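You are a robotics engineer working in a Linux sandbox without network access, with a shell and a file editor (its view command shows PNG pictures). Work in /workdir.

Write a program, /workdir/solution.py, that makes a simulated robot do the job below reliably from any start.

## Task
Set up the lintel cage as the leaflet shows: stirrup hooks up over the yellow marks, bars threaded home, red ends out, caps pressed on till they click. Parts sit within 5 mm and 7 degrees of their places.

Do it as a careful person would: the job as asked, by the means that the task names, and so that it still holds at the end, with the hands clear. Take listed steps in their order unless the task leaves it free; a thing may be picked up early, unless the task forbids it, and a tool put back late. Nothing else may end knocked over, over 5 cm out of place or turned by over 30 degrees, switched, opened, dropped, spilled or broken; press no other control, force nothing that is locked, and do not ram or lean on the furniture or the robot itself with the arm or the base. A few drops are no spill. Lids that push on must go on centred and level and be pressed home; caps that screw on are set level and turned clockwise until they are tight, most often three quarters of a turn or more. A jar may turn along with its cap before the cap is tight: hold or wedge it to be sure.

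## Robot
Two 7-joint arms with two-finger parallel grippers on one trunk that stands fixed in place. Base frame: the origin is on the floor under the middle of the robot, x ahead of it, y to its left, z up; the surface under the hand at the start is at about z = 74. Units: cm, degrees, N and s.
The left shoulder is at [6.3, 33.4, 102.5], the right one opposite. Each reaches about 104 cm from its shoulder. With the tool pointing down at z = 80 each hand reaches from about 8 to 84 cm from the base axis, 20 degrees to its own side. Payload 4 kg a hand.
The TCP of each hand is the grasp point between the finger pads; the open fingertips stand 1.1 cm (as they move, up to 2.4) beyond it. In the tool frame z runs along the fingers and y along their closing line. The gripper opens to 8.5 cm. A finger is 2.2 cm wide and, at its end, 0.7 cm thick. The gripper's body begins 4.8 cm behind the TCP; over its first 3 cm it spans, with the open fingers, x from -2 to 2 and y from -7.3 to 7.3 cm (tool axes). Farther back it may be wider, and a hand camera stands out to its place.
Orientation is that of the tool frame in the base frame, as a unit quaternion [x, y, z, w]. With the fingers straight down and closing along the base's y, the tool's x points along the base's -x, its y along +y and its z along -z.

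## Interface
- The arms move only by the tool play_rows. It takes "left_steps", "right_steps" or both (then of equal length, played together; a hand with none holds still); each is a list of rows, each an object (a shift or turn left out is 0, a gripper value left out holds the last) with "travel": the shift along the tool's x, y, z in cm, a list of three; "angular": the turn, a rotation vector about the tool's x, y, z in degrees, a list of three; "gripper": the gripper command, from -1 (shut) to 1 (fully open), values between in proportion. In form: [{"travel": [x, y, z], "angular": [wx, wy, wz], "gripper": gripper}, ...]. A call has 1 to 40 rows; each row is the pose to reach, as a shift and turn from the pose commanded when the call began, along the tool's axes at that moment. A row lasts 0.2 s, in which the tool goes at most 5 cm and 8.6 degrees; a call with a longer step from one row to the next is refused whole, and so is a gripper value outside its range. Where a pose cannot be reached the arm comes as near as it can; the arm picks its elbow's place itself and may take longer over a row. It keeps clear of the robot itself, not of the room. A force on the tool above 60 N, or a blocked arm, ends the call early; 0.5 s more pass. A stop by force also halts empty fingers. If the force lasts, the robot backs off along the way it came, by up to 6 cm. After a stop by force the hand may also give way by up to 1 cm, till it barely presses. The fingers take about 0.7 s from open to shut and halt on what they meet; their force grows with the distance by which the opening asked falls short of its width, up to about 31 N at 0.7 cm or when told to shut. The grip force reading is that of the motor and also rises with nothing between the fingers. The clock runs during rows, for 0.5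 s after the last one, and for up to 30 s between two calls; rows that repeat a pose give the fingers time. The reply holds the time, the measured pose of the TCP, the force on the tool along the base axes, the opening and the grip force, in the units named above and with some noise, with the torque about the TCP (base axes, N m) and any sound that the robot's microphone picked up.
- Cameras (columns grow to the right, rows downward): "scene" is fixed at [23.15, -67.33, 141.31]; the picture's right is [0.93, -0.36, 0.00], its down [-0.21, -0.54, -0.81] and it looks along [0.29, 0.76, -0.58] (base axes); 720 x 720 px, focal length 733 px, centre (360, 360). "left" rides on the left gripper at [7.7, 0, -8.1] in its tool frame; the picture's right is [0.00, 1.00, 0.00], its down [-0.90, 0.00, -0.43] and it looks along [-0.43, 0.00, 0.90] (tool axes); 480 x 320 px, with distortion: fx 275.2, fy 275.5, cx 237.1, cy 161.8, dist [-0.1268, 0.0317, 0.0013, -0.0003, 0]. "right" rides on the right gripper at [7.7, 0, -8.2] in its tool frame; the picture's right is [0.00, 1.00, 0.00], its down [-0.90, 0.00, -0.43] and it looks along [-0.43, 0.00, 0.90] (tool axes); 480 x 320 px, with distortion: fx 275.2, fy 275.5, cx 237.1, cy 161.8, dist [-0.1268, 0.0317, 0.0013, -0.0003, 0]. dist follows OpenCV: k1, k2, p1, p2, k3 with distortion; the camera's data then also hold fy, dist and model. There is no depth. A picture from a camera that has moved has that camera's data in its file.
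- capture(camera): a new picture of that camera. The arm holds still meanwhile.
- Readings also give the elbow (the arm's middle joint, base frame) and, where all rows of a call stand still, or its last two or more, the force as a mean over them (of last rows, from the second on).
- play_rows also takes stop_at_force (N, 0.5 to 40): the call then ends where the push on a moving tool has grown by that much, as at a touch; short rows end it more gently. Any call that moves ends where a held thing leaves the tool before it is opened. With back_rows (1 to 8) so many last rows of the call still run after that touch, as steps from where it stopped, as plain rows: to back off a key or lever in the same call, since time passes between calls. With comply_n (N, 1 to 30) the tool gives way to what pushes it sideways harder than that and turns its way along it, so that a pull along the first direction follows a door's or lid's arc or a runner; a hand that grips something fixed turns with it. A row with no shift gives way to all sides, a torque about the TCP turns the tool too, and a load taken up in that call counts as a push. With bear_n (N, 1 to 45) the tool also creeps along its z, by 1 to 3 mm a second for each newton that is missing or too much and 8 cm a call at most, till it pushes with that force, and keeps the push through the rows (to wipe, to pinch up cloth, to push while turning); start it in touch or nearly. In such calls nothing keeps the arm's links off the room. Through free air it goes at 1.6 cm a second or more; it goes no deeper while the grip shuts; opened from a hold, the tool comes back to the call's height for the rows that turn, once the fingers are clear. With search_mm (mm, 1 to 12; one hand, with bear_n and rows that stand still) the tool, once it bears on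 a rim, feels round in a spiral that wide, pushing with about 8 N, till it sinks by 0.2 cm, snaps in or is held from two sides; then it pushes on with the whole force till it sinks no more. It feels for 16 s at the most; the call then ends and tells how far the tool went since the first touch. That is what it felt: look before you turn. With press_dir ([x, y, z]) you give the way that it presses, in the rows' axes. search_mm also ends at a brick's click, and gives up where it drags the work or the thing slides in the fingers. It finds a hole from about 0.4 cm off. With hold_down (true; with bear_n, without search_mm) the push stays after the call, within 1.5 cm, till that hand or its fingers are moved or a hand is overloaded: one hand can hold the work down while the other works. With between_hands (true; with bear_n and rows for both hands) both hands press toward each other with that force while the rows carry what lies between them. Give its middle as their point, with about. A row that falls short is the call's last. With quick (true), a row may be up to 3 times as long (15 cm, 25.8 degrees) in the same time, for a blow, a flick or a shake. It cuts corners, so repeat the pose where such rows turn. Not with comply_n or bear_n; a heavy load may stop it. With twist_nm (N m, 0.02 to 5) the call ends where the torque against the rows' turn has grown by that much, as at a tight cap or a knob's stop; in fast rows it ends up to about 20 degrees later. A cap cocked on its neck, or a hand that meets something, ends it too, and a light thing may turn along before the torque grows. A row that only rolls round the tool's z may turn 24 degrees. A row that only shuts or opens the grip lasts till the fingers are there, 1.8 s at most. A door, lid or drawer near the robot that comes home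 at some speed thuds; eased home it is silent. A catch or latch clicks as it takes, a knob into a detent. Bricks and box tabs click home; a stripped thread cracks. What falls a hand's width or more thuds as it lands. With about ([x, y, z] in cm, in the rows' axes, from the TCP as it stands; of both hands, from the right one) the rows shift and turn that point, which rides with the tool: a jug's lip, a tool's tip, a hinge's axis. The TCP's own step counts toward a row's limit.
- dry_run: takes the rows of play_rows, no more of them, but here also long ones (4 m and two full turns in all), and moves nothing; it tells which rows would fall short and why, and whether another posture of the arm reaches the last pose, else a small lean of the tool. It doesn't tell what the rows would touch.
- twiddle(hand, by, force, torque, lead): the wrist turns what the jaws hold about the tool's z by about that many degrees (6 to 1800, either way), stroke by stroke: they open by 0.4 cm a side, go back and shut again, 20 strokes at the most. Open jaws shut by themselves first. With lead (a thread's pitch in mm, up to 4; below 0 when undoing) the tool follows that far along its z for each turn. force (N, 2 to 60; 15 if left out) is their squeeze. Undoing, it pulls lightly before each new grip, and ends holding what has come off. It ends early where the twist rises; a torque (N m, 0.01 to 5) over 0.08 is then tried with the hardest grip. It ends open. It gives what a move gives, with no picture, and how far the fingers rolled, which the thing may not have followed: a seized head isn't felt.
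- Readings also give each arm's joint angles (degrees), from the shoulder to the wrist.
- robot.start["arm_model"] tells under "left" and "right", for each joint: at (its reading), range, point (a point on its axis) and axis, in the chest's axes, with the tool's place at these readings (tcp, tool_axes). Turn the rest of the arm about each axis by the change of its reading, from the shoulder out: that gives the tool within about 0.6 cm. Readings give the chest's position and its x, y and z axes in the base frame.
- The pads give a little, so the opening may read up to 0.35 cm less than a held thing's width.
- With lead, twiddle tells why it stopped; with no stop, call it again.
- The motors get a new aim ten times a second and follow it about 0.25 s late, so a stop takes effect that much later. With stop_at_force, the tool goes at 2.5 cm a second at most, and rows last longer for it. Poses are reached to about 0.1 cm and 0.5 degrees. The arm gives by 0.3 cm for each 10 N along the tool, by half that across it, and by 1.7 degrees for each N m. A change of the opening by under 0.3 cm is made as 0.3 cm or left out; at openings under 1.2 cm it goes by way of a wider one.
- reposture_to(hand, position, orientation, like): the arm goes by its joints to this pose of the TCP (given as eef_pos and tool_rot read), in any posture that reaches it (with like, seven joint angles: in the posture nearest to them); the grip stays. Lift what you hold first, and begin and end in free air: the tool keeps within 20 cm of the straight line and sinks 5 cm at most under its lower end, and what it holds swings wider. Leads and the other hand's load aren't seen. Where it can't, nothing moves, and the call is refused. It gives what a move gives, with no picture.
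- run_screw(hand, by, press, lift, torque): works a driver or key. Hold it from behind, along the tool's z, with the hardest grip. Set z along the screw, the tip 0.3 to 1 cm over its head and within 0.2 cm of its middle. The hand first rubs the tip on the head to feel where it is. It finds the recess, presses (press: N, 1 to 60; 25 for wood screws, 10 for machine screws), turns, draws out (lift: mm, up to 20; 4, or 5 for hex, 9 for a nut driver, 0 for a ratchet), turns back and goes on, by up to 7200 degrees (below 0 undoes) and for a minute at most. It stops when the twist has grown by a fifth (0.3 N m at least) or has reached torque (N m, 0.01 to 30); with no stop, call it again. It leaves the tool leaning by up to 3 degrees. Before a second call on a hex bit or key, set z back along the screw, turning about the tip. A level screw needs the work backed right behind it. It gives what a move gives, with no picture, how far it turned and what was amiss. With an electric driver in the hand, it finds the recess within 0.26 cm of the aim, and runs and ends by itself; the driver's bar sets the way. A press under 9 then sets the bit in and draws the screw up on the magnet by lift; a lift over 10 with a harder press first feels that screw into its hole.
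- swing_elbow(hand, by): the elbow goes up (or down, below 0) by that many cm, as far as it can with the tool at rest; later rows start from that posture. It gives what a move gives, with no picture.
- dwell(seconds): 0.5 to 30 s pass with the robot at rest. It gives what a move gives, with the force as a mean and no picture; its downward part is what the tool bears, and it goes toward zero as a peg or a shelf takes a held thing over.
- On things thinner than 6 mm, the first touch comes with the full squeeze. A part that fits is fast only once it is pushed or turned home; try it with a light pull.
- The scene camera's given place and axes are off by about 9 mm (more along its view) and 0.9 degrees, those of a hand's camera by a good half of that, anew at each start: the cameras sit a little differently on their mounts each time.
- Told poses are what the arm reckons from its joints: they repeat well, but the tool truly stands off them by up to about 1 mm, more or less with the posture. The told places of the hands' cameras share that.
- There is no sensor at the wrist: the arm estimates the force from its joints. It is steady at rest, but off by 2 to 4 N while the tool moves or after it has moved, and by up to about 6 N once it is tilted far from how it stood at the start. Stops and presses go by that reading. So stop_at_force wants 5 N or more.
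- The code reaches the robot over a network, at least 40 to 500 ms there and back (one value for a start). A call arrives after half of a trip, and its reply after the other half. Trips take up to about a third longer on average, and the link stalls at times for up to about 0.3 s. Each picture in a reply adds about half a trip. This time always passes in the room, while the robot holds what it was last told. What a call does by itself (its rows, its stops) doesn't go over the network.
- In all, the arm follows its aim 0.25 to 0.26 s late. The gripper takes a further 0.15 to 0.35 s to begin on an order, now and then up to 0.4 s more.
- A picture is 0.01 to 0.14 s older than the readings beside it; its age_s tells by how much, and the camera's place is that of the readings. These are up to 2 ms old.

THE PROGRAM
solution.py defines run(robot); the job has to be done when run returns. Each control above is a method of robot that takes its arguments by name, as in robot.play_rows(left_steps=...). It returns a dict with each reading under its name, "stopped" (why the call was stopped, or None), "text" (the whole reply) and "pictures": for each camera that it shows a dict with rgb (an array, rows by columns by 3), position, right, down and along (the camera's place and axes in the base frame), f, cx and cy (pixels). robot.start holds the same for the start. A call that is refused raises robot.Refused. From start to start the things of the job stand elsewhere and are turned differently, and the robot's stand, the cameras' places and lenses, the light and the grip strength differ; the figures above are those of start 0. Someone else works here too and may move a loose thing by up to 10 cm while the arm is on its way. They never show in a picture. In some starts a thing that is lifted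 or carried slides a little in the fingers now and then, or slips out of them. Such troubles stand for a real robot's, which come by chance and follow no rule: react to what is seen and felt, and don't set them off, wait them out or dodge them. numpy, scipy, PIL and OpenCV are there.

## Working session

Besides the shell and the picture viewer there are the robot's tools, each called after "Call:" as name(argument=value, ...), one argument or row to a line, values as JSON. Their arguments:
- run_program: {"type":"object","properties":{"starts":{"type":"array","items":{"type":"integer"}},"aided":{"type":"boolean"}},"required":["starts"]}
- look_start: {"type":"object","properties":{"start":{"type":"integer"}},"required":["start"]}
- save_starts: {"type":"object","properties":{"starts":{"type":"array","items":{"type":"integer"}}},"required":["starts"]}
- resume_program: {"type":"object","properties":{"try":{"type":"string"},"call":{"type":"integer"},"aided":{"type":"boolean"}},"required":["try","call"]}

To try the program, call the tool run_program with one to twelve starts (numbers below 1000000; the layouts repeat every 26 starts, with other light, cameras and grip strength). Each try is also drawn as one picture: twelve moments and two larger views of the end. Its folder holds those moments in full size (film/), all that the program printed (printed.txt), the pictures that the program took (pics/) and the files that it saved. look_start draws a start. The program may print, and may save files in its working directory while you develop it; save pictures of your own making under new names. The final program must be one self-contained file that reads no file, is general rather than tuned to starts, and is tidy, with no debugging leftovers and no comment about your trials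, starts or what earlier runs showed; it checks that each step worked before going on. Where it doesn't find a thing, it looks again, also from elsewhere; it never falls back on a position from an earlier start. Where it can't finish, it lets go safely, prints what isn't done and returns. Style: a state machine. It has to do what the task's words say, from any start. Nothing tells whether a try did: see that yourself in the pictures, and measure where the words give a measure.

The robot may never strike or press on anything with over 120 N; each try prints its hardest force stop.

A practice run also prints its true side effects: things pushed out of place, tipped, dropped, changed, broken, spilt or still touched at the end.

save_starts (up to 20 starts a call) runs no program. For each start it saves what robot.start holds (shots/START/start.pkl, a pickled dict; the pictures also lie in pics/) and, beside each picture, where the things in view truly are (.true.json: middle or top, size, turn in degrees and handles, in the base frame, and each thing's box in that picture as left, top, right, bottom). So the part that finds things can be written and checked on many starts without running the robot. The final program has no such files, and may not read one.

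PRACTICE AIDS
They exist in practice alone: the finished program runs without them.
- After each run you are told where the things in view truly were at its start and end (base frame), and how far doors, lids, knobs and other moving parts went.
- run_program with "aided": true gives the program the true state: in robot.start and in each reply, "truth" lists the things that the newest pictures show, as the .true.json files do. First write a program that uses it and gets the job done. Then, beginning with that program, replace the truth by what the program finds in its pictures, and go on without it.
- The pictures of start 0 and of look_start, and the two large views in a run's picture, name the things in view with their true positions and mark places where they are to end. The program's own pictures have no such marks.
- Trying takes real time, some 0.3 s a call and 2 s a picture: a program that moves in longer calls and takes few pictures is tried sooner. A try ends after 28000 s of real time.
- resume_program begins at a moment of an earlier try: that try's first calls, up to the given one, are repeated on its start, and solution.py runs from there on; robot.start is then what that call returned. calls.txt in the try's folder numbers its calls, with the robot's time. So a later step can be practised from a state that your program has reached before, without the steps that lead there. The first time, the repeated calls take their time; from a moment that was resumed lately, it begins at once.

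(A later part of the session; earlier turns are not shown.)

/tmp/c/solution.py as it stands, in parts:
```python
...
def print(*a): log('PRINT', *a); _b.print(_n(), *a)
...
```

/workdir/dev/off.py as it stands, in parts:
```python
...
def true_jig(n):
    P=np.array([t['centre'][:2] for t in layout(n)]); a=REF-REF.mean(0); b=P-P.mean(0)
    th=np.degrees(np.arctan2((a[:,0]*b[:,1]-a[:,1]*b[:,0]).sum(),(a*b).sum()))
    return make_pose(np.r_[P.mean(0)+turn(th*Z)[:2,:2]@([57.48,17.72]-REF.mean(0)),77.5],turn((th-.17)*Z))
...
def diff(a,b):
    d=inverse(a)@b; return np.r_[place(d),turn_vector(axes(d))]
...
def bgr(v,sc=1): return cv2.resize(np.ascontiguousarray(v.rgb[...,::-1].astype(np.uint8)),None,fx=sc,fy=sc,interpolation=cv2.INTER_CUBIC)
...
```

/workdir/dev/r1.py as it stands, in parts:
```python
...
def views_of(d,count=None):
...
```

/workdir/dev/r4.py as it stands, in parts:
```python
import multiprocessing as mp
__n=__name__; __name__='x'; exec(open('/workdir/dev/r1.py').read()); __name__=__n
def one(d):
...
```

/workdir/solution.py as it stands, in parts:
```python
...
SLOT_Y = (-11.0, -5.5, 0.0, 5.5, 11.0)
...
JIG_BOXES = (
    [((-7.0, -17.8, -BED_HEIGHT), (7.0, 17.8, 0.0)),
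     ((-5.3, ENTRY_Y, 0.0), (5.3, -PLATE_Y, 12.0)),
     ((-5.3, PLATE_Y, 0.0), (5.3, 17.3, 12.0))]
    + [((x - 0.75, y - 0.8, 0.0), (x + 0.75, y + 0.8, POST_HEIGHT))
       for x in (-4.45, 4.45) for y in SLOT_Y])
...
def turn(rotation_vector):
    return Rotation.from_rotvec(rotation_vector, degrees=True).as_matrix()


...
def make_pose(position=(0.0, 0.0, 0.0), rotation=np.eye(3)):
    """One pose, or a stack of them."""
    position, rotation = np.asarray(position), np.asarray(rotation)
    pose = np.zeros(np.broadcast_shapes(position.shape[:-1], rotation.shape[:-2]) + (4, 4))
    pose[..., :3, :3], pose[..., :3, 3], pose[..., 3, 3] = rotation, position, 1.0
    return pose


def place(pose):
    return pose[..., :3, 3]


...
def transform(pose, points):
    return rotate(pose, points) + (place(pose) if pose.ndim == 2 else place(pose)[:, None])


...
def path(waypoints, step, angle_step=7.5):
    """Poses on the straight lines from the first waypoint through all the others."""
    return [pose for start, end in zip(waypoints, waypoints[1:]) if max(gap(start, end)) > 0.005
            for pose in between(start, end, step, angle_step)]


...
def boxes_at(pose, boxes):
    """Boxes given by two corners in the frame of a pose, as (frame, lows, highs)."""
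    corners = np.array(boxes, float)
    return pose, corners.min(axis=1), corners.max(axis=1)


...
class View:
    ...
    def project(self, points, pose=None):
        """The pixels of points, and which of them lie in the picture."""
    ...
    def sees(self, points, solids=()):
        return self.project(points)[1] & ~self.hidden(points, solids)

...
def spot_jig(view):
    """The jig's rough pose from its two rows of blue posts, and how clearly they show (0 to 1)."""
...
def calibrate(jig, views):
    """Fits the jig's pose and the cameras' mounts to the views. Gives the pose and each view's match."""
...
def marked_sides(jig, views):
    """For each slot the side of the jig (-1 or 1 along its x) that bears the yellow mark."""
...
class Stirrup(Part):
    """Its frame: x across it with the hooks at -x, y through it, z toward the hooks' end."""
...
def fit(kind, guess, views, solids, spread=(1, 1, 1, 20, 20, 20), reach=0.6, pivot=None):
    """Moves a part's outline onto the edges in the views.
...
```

Call:
run_program(
  starts=[241,242,243,244,245,246,247],
)

```text
start 241: the program ran to its end; ended at 685 s after 371 calls; force stops 0; side effects: none; picture: runs/045_start241/film.png
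truly, at the start (base frame, cm): lintel stirrup middle [40.2, 44.3, 80.3], turned -86.0 degrees; lintel stirrup middle [40.5, 39.3, 80.3], turned -86.0 degrees; lintel stirrup middle [40.8, 34.3, 80.3], turned -86.0 degrees; lintel stirrup middle [41.2, 29.3, 80.3], turned -86.0 degrees; lintel stirrup middle [41.5, 24.3, 80.3], turned -86.0 degrees; red-ended bar middle [39.5, -4.8, 76.1], turned -176.0 degrees; red-ended bar middle [43.3, -4.5, 76.1], turned 4.0 degrees; red-ended bar middle [47.3, -4.3, 76.1], turned 4.0 degrees; red-ended bar middle [51.4, -4.0, 76.1], turned -176.0 degrees; mushroom cap middle [68.9, 4.2, 76.4], turned 180.0 degrees; mushroom cap middle [69.4, -3.6, 76.4], turned 180.0 degrees; mushroom cap middle [69.9, -11.4, 76.4], turned 180.0 degrees; mushroom cap middle [70.4, -19.2, 76.4], turned 180.0 degrees
truly, at the end (base frame, cm): lintel stirrup middle [57.7, 43.6, 83.0], turned -86.0 degrees; lintel stirrup middle [58.1, 37.9, 83.0], turned 93.0 degrees; lintel stirrup middle [58.5, 32.6, 83.0], turned -86.0 degrees; lintel stirrup middle [58.9, 27.1, 83.0], turned 94.0 degrees; lintel stirrup middle [59.3, 21.6, 83.0], turned -86.0 degrees; red-ended bar middle [55.6, 29.6, 87.0], turned 4.0 degrees; red-ended bar middle [61.8, 30.0, 87.0], turned 4.0 degrees; red-ended bar middle [55.5, 29.6, 78.8], turned 4.0 degrees; red-ended bar middle [61.8, 30.0, 78.8], turned -176.0 degrees; mushroom cap middle [56.8, 10.8, 87.0], turned -177.0 degrees; mushroom cap middle [63.0, 11.2, 87.0], turned -178.0 degrees; mushroom cap middle [56.8, 10.8, 78.8], turned -177.0 degrees; mushroom cap middle [63.0, 11.2, 78.8], turned -176.0 degrees
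The cage is set up.

start 242: the program ran to its end; ended at 719 s after 360 calls; force stops 0; side effects: none; picture: runs/045_start242/film.png
truly, at the start (base frame, cm): lintel stirrup middle [45.7, 40.9, 80.3], turned -94.0 degrees; lintel stirrup middle [45.3, 35.9, 80.3], turned -94.0 degrees; lintel stirrup middle [45.0, 30.9, 80.3], turned -94.0 degrees; lintel stirrup middle [44.6, 25.9, 80.3], turned -94.0 degrees; lintel stirrup middle [44.2, 20.9, 80.3], turned -94.0 degrees; red-ended bar middle [38.1, -7.6, 76.1], turned 176.0 degrees; red-ended bar middle [41.9, -7.9, 76.1], turned -4.0 degrees; red-ended bar middle [45.9, -8.2, 76.1], turned -4.0 degrees; red-ended bar middle [50.0, -8.5, 76.1], turned 176.0 degrees; mushroom cap middle [68.4, -2.9, 76.4], turned 171.0 degrees; mushroom cap middle [67.8, -10.6, 76.4], turned 171.0 degrees; mushroom cap middle [67.2, -18.4, 76.4], turned 171.0 degrees; mushroom cap middle [66.6, -26.2, 76.4], turned 171.0 degrees
truly, at the end (base frame, cm): lintel stirrup middle [63.0, 37.8, 83.0], turned -94.0 degrees; lintel stirrup middle [62.7, 32.3, 83.0], turned 86.0 degrees; lintel stirrup middle [62.2, 26.7, 83.0], turned -93.0 degrees; lintel stirrup middle [61.7, 21.0, 83.0], turned 86.0 degrees; lintel stirrup middle [61.4, 15.8, 83.0], turned -95.0 degrees; red-ended bar middle [58.9, 24.2, 87.0], turned 176.0 degrees; red-ended bar middle [65.1, 23.7, 87.0], turned -4.0 degrees; red-ended bar middle [58.9, 24.2, 78.8], turned -4.0 degrees; red-ended bar middle [65.1, 23.7, 78.8], turned 176.0 degrees; mushroom cap middle [57.4, 5.4, 87.0], turned 175.0 degrees; mushroom cap middle [63.6, 4.9, 87.0], turned 175.0 degrees; mushroom cap middle [57.4, 5.4, 78.8], turned 175.0 degrees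; mushroom cap middle [63.6, 4.9, 78.8], turned 175.0 degrees
The cage is set up.

start 243: the program ran to its end; ended at 910 s after 431 calls; force stops 0; side effects: none; picture: runs/045_start243/film.png
truly, at the start (base frame, cm): lintel stirrup middle [46.5, 38.3, 80.3], turned -94.0 degrees; lintel stirrup middle [46.2, 33.4, 80.3], turned -94.0 degrees; lintel stirrup middle [45.8, 28.4, 80.3], turned -94.0 degrees; lintel stirrup middle [45.5, 23.4, 80.3], turned -94.0 degrees; lintel stirrup middle [45.1, 18.4, 80.3], turned -94.0 degrees; red-ended bar middle [39.2, -10.1, 76.1], turned 176.0 degrees; red-ended bar middle [43.0, -10.4, 76.1], turned -4.0 degrees; red-ended bar middle [47.0, -10.7, 76.1], turned -4.0 degrees; red-ended bar middle [51.1, -11.0, 76.1], turned 176.0 degrees; mushroom cap middle [69.5, -5.2, 76.4], turned 172.0 degrees; mushroom cap middle [69.0, -13.0, 76.4], turned 172.0 degrees; mushroom cap middle [68.4, -20.8, 76.4], turned 172.0 degrees; mushroom cap middle [67.9, -28.6, 76.4], turned 172.0 degrees
truly, at the end (base frame, cm): lintel stirrup middle [63.8, 35.4, 83.0], turned -94.0 degrees; lintel stirrup middle [63.4, 29.8, 83.0], turned 86.0 degrees; lintel stirrup middle [63.1, 24.1, 83.0], turned -94.0 degrees; lintel stirrup middle [62.7, 18.9, 83.0], turned 86.0 degrees; lintel stirrup middle [62.4, 13.2, 83.0], turned -95.0 degrees; red-ended bar middle [59.7, 21.8, 87.0], turned 176.0 degrees; red-ended bar middle [66.0, 21.3, 87.0], turned -4.0 degrees; red-ended bar middle [59.7, 21.8, 78.8], turned -4.0 degrees; red-ended bar middle [66.0, 21.3, 78.8], turned 176.0 degrees; mushroom cap middle [58.4, 2.9, 87.0], turned 175.0 degrees; mushroom cap middle [64.7, 2.5, 87.0], turned 176.0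 degrees; mushroom cap middle [58.4, 2.9, 78.8], turned -4.0 degrees; mushroom cap middle [64.7, 2.5, 78.8], turned 174.0 degrees
thread_bar: stopped in row 5 (right hand): the held thing left the tool
The cage is set up.

start 244: the program ran to its end; ended at 658 s after 365 calls; force stops 0; side effects: none; picture: runs/045_start244/film.png
truly, at the start (base frame, cm): lintel stirrup middle [39.9, 34.0, 80.3], turned -84.0 degrees; lintel stirrup middle [40.4, 29.0, 80.3], turned -84.0 degrees; lintel stirrup middle [41.0, 24.0, 80.3], turned -84.0 degrees; lintel stirrup middle [41.5, 19.1, 80.3], turned -84.0 degrees; lintel stirrup middle [42.1, 14.1, 80.3], turned -84.0 degrees; red-ended bar middle [41.3, -15.1, 76.1], turned -174.0 degrees; red-ended bar middle [45.1, -14.6, 76.1], turned 6.0 degrees; red-ended bar middle [49.1, -14.2, 76.1], turned 6.0 degrees; red-ended bar middle [53.3, -13.7, 76.1], turned -174.0 degrees; mushroom cap middle [70.3, -4.8, 76.4], turned -178.0 degrees; mushroom cap middle [71.2, -12.5, 76.4], turned -178.0 degrees; mushroom cap middle [72.0, -20.3, 76.4], turned -178.0 degrees; mushroom cap middle [72.9, -28.0, 76.4], turned -178.0 degrees
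truly, at the end (base frame, cm): lintel stirrup middle [57.4, 34.2, 83.0], turned -84.0 degrees; lintel stirrup middle [58.0, 28.6, 83.0], turned 96.0 degrees; lintel stirrup middle [58.7, 22.9, 83.0], turned -84.0 degrees; lintel stirrup middle [59.2, 17.5, 83.0], turned 96.0 degrees; lintel stirrup middle [60.0, 12.3, 83.0], turned -84.0 degrees; red-ended bar middle [55.9, 20.0, 87.0], turned -174.0 degrees; red-ended bar middle [62.1, 20.7, 87.0], turned 6.0 degrees; red-ended bar middle [55.9, 20.0, 78.8], turned 6.0 degrees; red-ended bar middle [62.1, 20.7, 78.8], turned -174.0 degrees; mushroom cap middle [57.9, 1.3, 87.0], turned -175.0 degrees; mushroom cap middle [64.1, 1.9, 87.0], turned -174.0 degrees; mushroom cap middle [57.9, 1.3, 78.8], turned 7.0 degrees; mushroom cap middle [64.1, 1.9, 78.8], turned -175.0 degrees
The cage is set up.

start 245: the program ran to its end; ended at 717 s after 361 calls; force stops 0; side effects: none; picture: runs/045_start245/film.png
truly, at the start (base frame, cm): lintel stirrup middle [55.3, 31.2, 80.3], turned -96.0 degrees; lintel stirrup middle [54.8, 26.2, 80.3], turned -96.0 degrees; lintel stirrup middle [54.3, 21.2, 80.3], turned -96.0 degrees; lintel stirrup middle [53.8, 16.2, 80.3], turned -96.0 degrees; lintel stirrup middle [53.4, 11.3, 80.3], turned -96.0 degrees; red-ended bar middle [46.7, -17.1, 76.1], turned 174.0 degrees; red-ended bar middle [50.5, -17.5, 76.1], turned -6.0 degrees; red-ended bar middle [54.4, -17.9, 76.1], turned -6.0 degrees; red-ended bar middle [58.6, -18.3, 76.1], turned 174.0 degrees; mushroom cap middle [77.1, -13.0, 76.4], turned 170.0 degrees; mushroom cap middle [76.4, -20.8, 76.4], turned 170.0 degrees; mushroom cap middle [75.6, -28.5, 76.4], turned 170.0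 degrees; mushroom cap middle [74.8, -36.3, 76.4], turned 170.0 degrees
truly, at the end (base frame, cm): lintel stirrup middle [72.5, 27.8, 83.0], turned -96.0 degrees; lintel stirrup middle [72.0, 22.0, 83.0], turned 85.0 degrees; lintel stirrup middle [71.5, 16.8, 83.0], turned -96.0 degrees; lintel stirrup middle [70.9, 11.0, 83.0], turned 84.0 degrees; lintel stirrup middle [70.5, 5.8, 83.0], turned -96.0 degrees; red-ended bar middle [68.1, 14.2, 87.0], turned 174.0 degrees; red-ended bar middle [74.3, 13.6, 87.0], turned -6.0 degrees; red-ended bar middle [68.1, 14.2, 78.8], turned -6.0 degrees; red-ended bar middle [74.3, 13.6, 78.8], turned 174.0 degrees; mushroom cap middle [66.3, -4.6, 87.0], turned 174.0 degrees; mushroom cap middle [72.5, -5.2, 87.0], turned 130.0 degrees; mushroom cap middle [66.3, -4.6, 78.8], turned 174.0 degrees; mushroom cap middle [72.5, -5.2, 78.8], turned 174.0 degrees
The cage is set up.

start 246: the program ran to its end; ended at 659 s after 379 calls; force stops 0; side effects: none; picture: runs/045_start246/film.png
truly, at the start (base frame, cm): lintel stirrup middle [48.5, 42.6, 80.3], turned -92.0 degrees; lintel stirrup middle [48.3, 37.6, 80.3], turned -92.0 degrees; lintel stirrup middle [48.1, 32.6, 80.3], turned -92.0 degrees; lintel stirrup middle [48.0, 27.6, 80.3], turned -92.0 degrees; lintel stirrup middle [47.8, 22.6, 80.3], turned -92.0 degrees; red-ended bar middle [42.9, -6.2, 76.1], turned 178.0 degrees; red-ended bar middle [46.7, -6.3, 76.1], turned -2.0 degrees; red-ended bar middle [50.7, -6.4, 76.1], turned -2.0 degrees; red-ended bar middle [54.8, -6.6, 76.1], turned 178.0 degrees; mushroom cap middle [73.0, -0.2, 76.4], turned 174.0 degrees; mushroom cap middle [72.7, -8.0, 76.4], turned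 174.0 degrees; mushroom cap middle [72.4, -15.8, 76.4], turned 174.0 degrees; mushroom cap middle [72.2, -23.6, 76.4], turned 174.0 degrees
truly, at the end (base frame, cm): lintel stirrup middle [65.9, 39.9, 83.0], turned -92.0 degrees; lintel stirrup middle [65.7, 34.4, 83.0], turned 88.0 degrees; lintel stirrup middle [65.5, 29.2, 83.0], turned -92.0 degrees; lintel stirrup middle [65.3, 23.4, 83.0], turned 88.0 degrees; lintel stirrup middle [65.2, 18.0, 83.0], turned -92.0 degrees; red-ended bar middle [62.3, 26.5, 87.0], turned 178.0 degrees; red-ended bar middle [68.5, 26.3, 87.0], turned -2.0 degrees; red-ended bar middle [62.3, 26.5, 78.8], turned -2.0 degrees; red-ended bar middle [68.5, 26.3, 78.8], turned 178.0 degrees; mushroom cap middle [61.6, 7.6, 87.0], turned -2.0 degrees; mushroom cap middle [67.9, 7.4, 87.0], turned -2.0 degrees; mushroom cap middle [61.7, 7.6, 78.8], turned 178.0 degrees; mushroom cap middle [67.9, 7.4, 78.8], turned -2.0 degrees
The cage is set up.

start 247: the program ran to its end; ended at 705 s after 365 calls; force stops 0; side effects: none; picture: runs/045_start247/film.png
truly, at the start (base frame, cm): lintel stirrup middle [54.8, 30.1, 80.3], turned -96.0 degrees; lintel stirrup middle [54.2, 25.1, 80.3], turned -96.0 degrees; lintel stirrup middle [53.7, 20.2, 80.3], turned -96.0 degrees; lintel stirrup middle [53.1, 15.2, 80.3], turned -96.0 degrees; lintel stirrup middle [52.6, 10.2, 80.3], turned -96.0 degrees; red-ended bar middle [45.5, -18.1, 76.1], turned 174.0 degrees; red-ended bar middle [49.3, -18.5, 76.1], turned -6.0 degrees; red-ended bar middle [53.3, -18.9, 76.1], turned -6.0 degrees; red-ended bar middle [57.4, -19.4, 76.1], turned 174.0 degrees; mushroom cap middle [76.0, -14.3, 76.4],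 turned 170.0 degrees; mushroom cap middle [75.2, -22.1, 76.4], turned 170.0 degrees; mushroom cap middle [74.3, -29.9, 76.4], turned 170.0 degrees; mushroom cap middle [73.4, -37.6, 76.4], turned 170.0 degrees
truly, at the end (base frame, cm): lintel stirrup middle [71.9, 26.4, 83.0], turned -96.0 degrees; lintel stirrup middle [71.4, 20.7, 83.0], turned 84.0 degrees; lintel stirrup middle [70.8, 15.4, 83.0], turned -96.0 degrees; lintel stirrup middle [70.2, 9.7, 83.0], turned 84.0 degrees; lintel stirrup middle [69.6, 4.5, 83.0], turned -97.0 degrees; red-ended bar middle [67.3, 13.0, 87.0], turned 174.0 degrees; red-ended bar middle [73.5, 12.3, 87.0], turned -6.0 degrees; red-ended bar middle [67.4, 13.0, 78.8], turned -6.0 degrees; red-ended bar middle [73.5, 12.3, 78.8], turned 174.0 degrees; mushroom cap middle [65.2, -5.7, 87.0], turned 173.0 degrees; mushroom cap middle [71.4, -6.4, 87.0], turned 172.0 degrees; mushroom cap middle [65.3, -5.8, 78.8], turned -3.0 degrees; mushroom cap middle [71.4, -6.4, 78.8], turned -4.0 degrees
The cage is set up.
```

```bash
cd /workdir && cat > dev/r5.py <<'EOF'
__n=__name__; __name__='x'; exec(open('/workdir/dev/r1.py').read())
def cut(v,P,half,size=380,label=''):
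    u=v.project(P)[0]; s=275/np.linalg.norm(P-place(v.pose)); k=size/(2*half*s); M=np.array([[k,0,size/2-k*u[0]],[0,k,size/2-k*u[1]]])
    im=cv2.warpAffine(bgr(v),M,(size,size),flags=cv2.INTER_CUBIC); cv2.putText(im,label+' '+os.path.basename(v.f),(4,16),0,.5,(255,255,255),1); return im
rows=[]
for d,p,half in (('runs/044_start235',(0,2,6),18),('runs/045_start241',(0,-19,7),9)):
    n,A,V=views_of(d); P=transform(true_jig(n),p); W=[v for v in V if v.project(P)[1]]
    rows.append(np.hstack([cut(v,P,half,label=str(n)) for v in W[-10::3]]))
r=[]
for d in ('runs/044_start239','runs/045_start245'):
    n,A,V=views_of(d); P=transform(true_jig(n),(0,-20,7)); W=[v for v in V if v.project(P)[1]]
    r+=[cut(v,P,9,label=str(n)) for v in W[-2:]]
rows.append(np.hstack(r)); cv2.imwrite('v/r5.png',np.vstack(rows))
EOF
python dev/r5.py; cmp solution.py /tmp/solution_043.py && cmp solution.py runs/045_start247/solution.py && echo same
```

```text
same
```

View /workdir/v/r5.png

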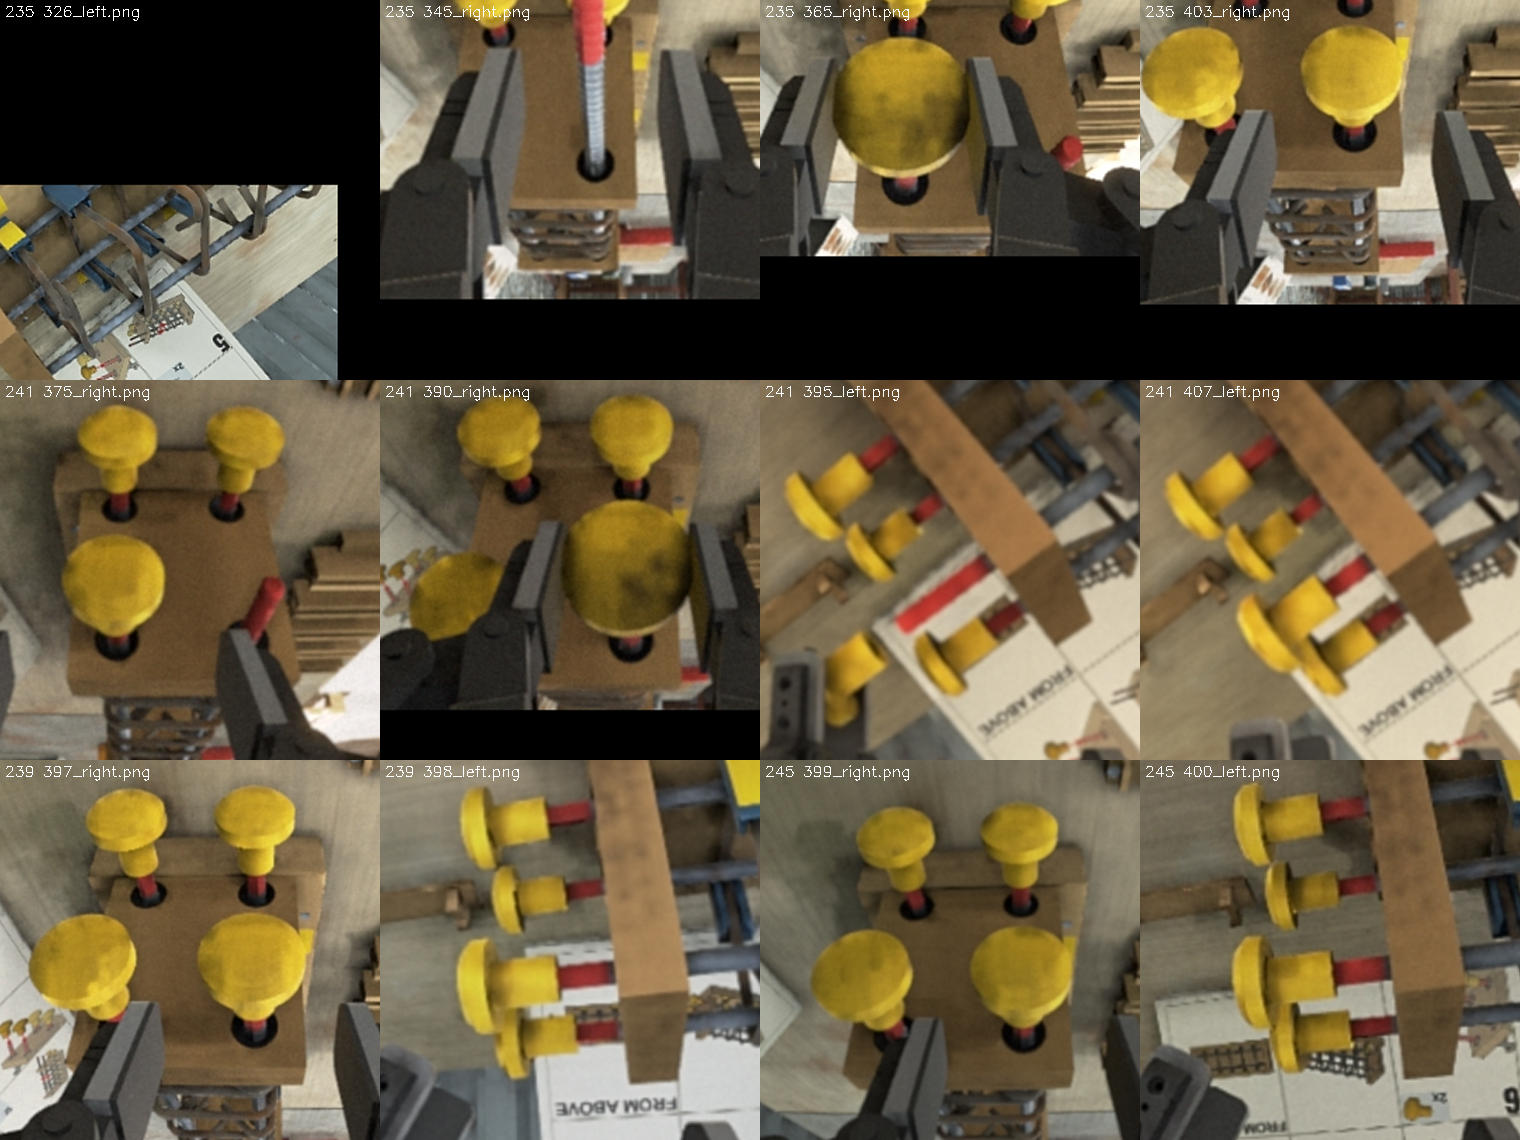

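View /workdir/runs/044_start235/film.png

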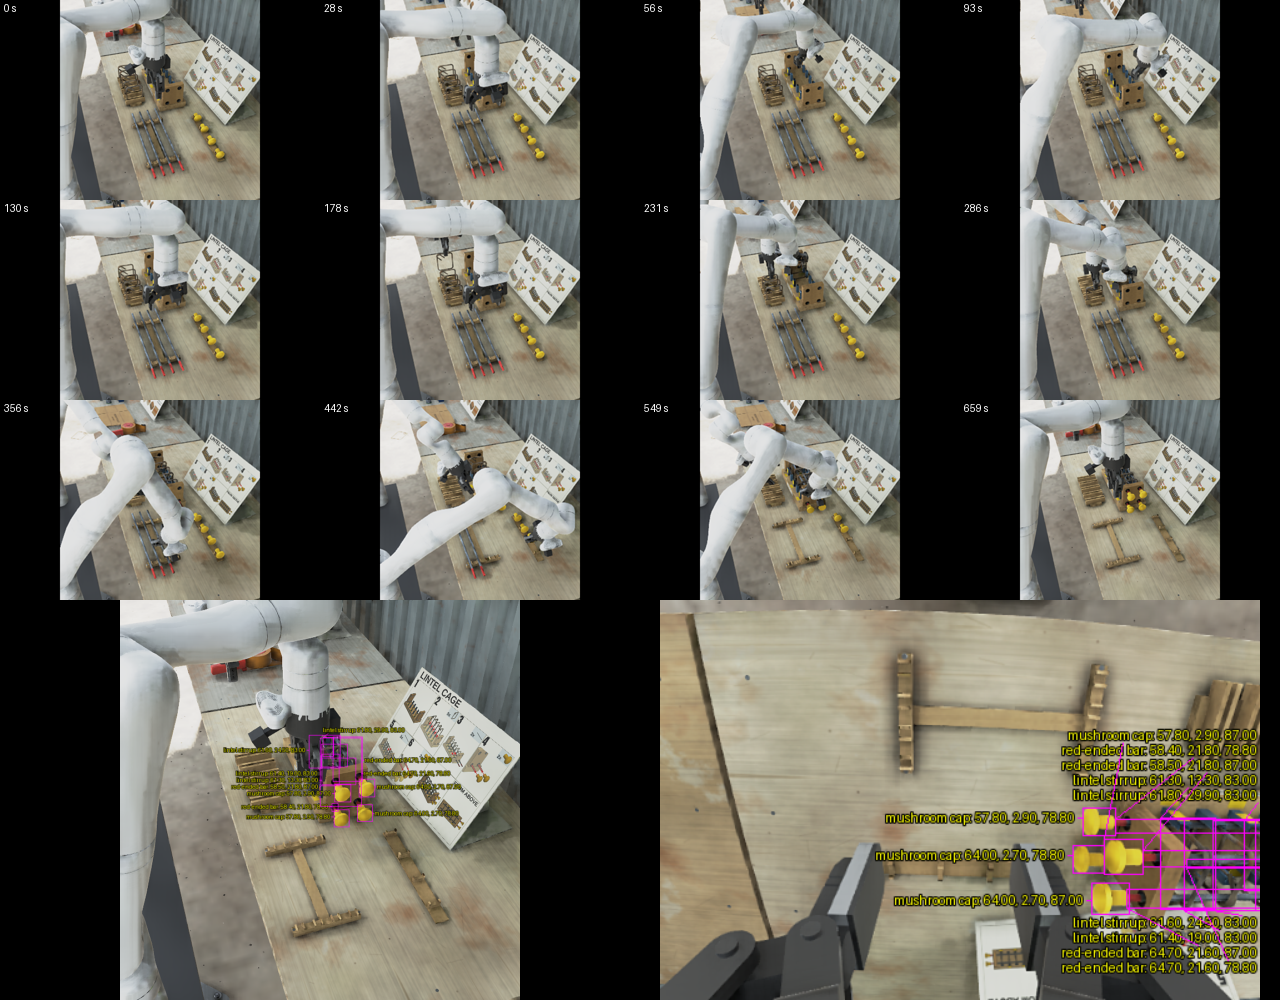

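```bash
cd /workdir && cat > dev/r6.py <<'EOF'
exec(open('/workdir/dev/r5.py').read().split('rows=[]')[0])
n,A,V=views_of('runs/044_start235'); T=true_jig(n); side=''.join(v.arm.side[0] for v in V)
j,_=calibrate(spot_jig(V[1])[1],[V[1]]); j,s=calibrate(j,V[2:14]); print(side[:20],diff(T,j),np.round(s,2))
sides=marked_sides(j,V[2:14]); seat=j@make_pose((0,SLOT_Y[4],5.5),turn(90*(1+sides[4])*Z)); S=[boxes_at(j,JIG_BOXES)]
top=transform(j,[(x,11,10.5) for x in(-3,0,3)]); W=[v for v in V[20:] if v.sees(top,S).sum()>=2]
print([os.path.basename(v.f)[:5] for v in W])
L=[v for v in W if v.arm.side=='left']; Rr=[v for v in W if v.arm.side=='right']
pick=[L[i] for i in np.linspace(len(L)//3,len(L)-1,4).astype(int)]+[Rr[i] for i in np.linspace(len(Rr)//4,len(Rr)-1,4).astype(int)]
p,sh=fit(Stirrup,seat,pick,S,(1,1,1,20,20,20)); print('fit',diff(seat,p),sh,Stirrup.LEAST_SHARE)
ims=[cut(v,transform(j,(0,8,7)),10) for v in pick]; cv2.imwrite('v/r6.png',np.vstack([np.hstack(ims[:4]),np.hstack(ims[4:])]))
EOF
python dev/r6.py; cat runs/04[345]_start*/printed.txt | sed 's/row [0-9]*/row/' | sort | uniq -c; grep -nE "open\(|truth|imwrite|pickle|TRACE" solution.py; python -m pyflakes solution.py 2>&1 | head -3
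```

```text
llllllllrrrrrrrrrrrr [-0.09  0.07  0.05 -0.   -0.01  0.09] [0.93 0.94 1.   0.93 0.98 1.   0.97 0.99 0.96 0.85 0.99 1.  ]
['073_l', '076_l', '078_l', '080_l', '083_l', '085_l', '097_r', '098_l', '104_l', '105_r', '118_r', '119_l', '124_l', '125_r', '135_r', '136_l', '142_l', '143_r', '157_r', '158_l', '164_r', '174_r', '177_r', '184_r', '317_r', '325_r', '336_l', '345_r', '354_r', '355_l', '365_r', '377_r', '391_r', '403_r']
fit [ 0.09  0.14 -0.01 -2.08 -0.25 -0.71] 0.6512605042016807 0.5
     26 The cage is set up.
      1 lay_down: the cap has shifted too far in the fingers
      1 pick: the cap is no longer where it was
      1 pick: the right arm cannot change its posture
      5 press_cap: stopped in row (right hand): the held thing left the tool
      1 press_cap: the cap is not in the fingers
      3 thread_bar: stopped in row (right hand): the held thing left the tool
python3.13: No module named pyflakes
```

View /workdir/v/r6.png

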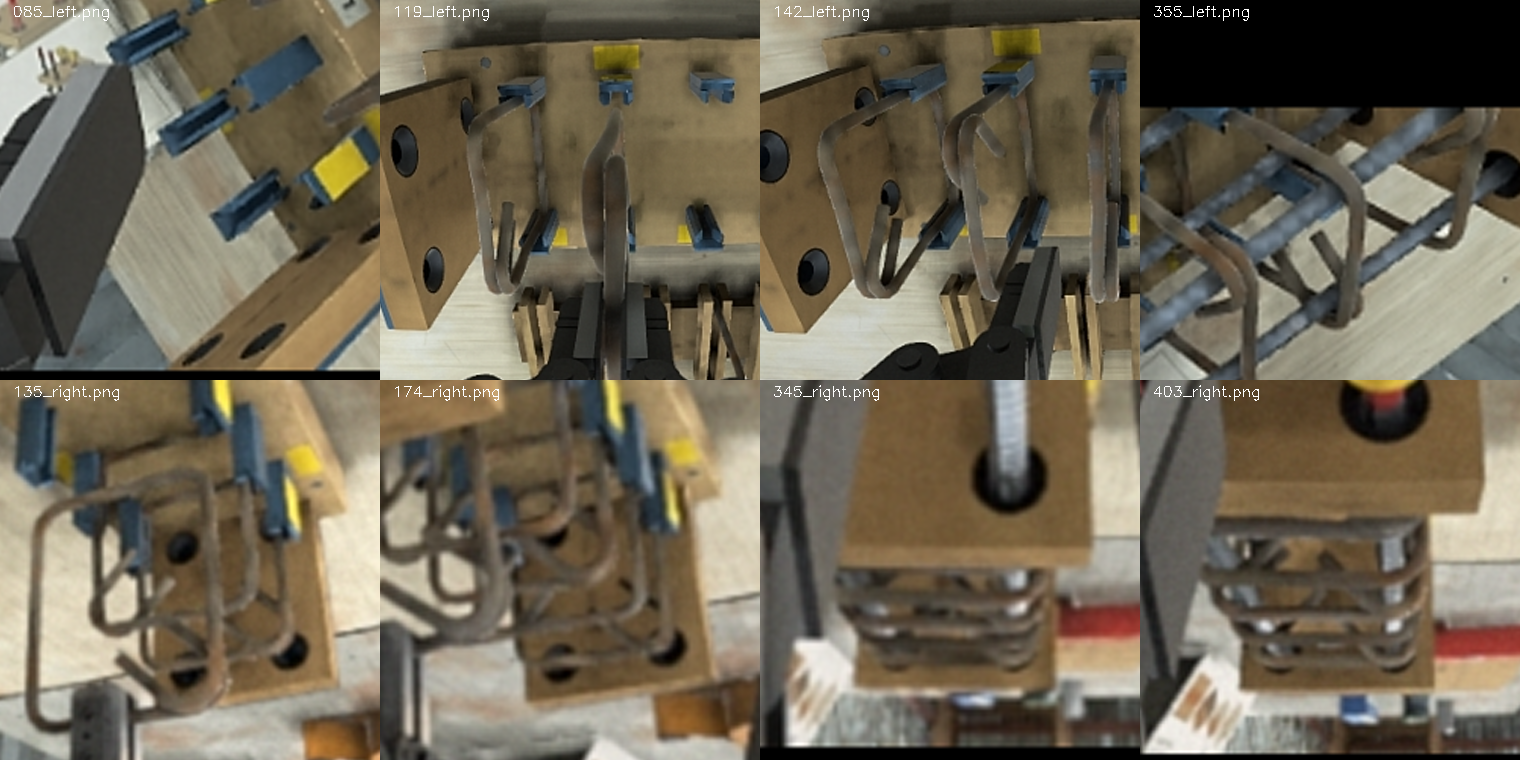

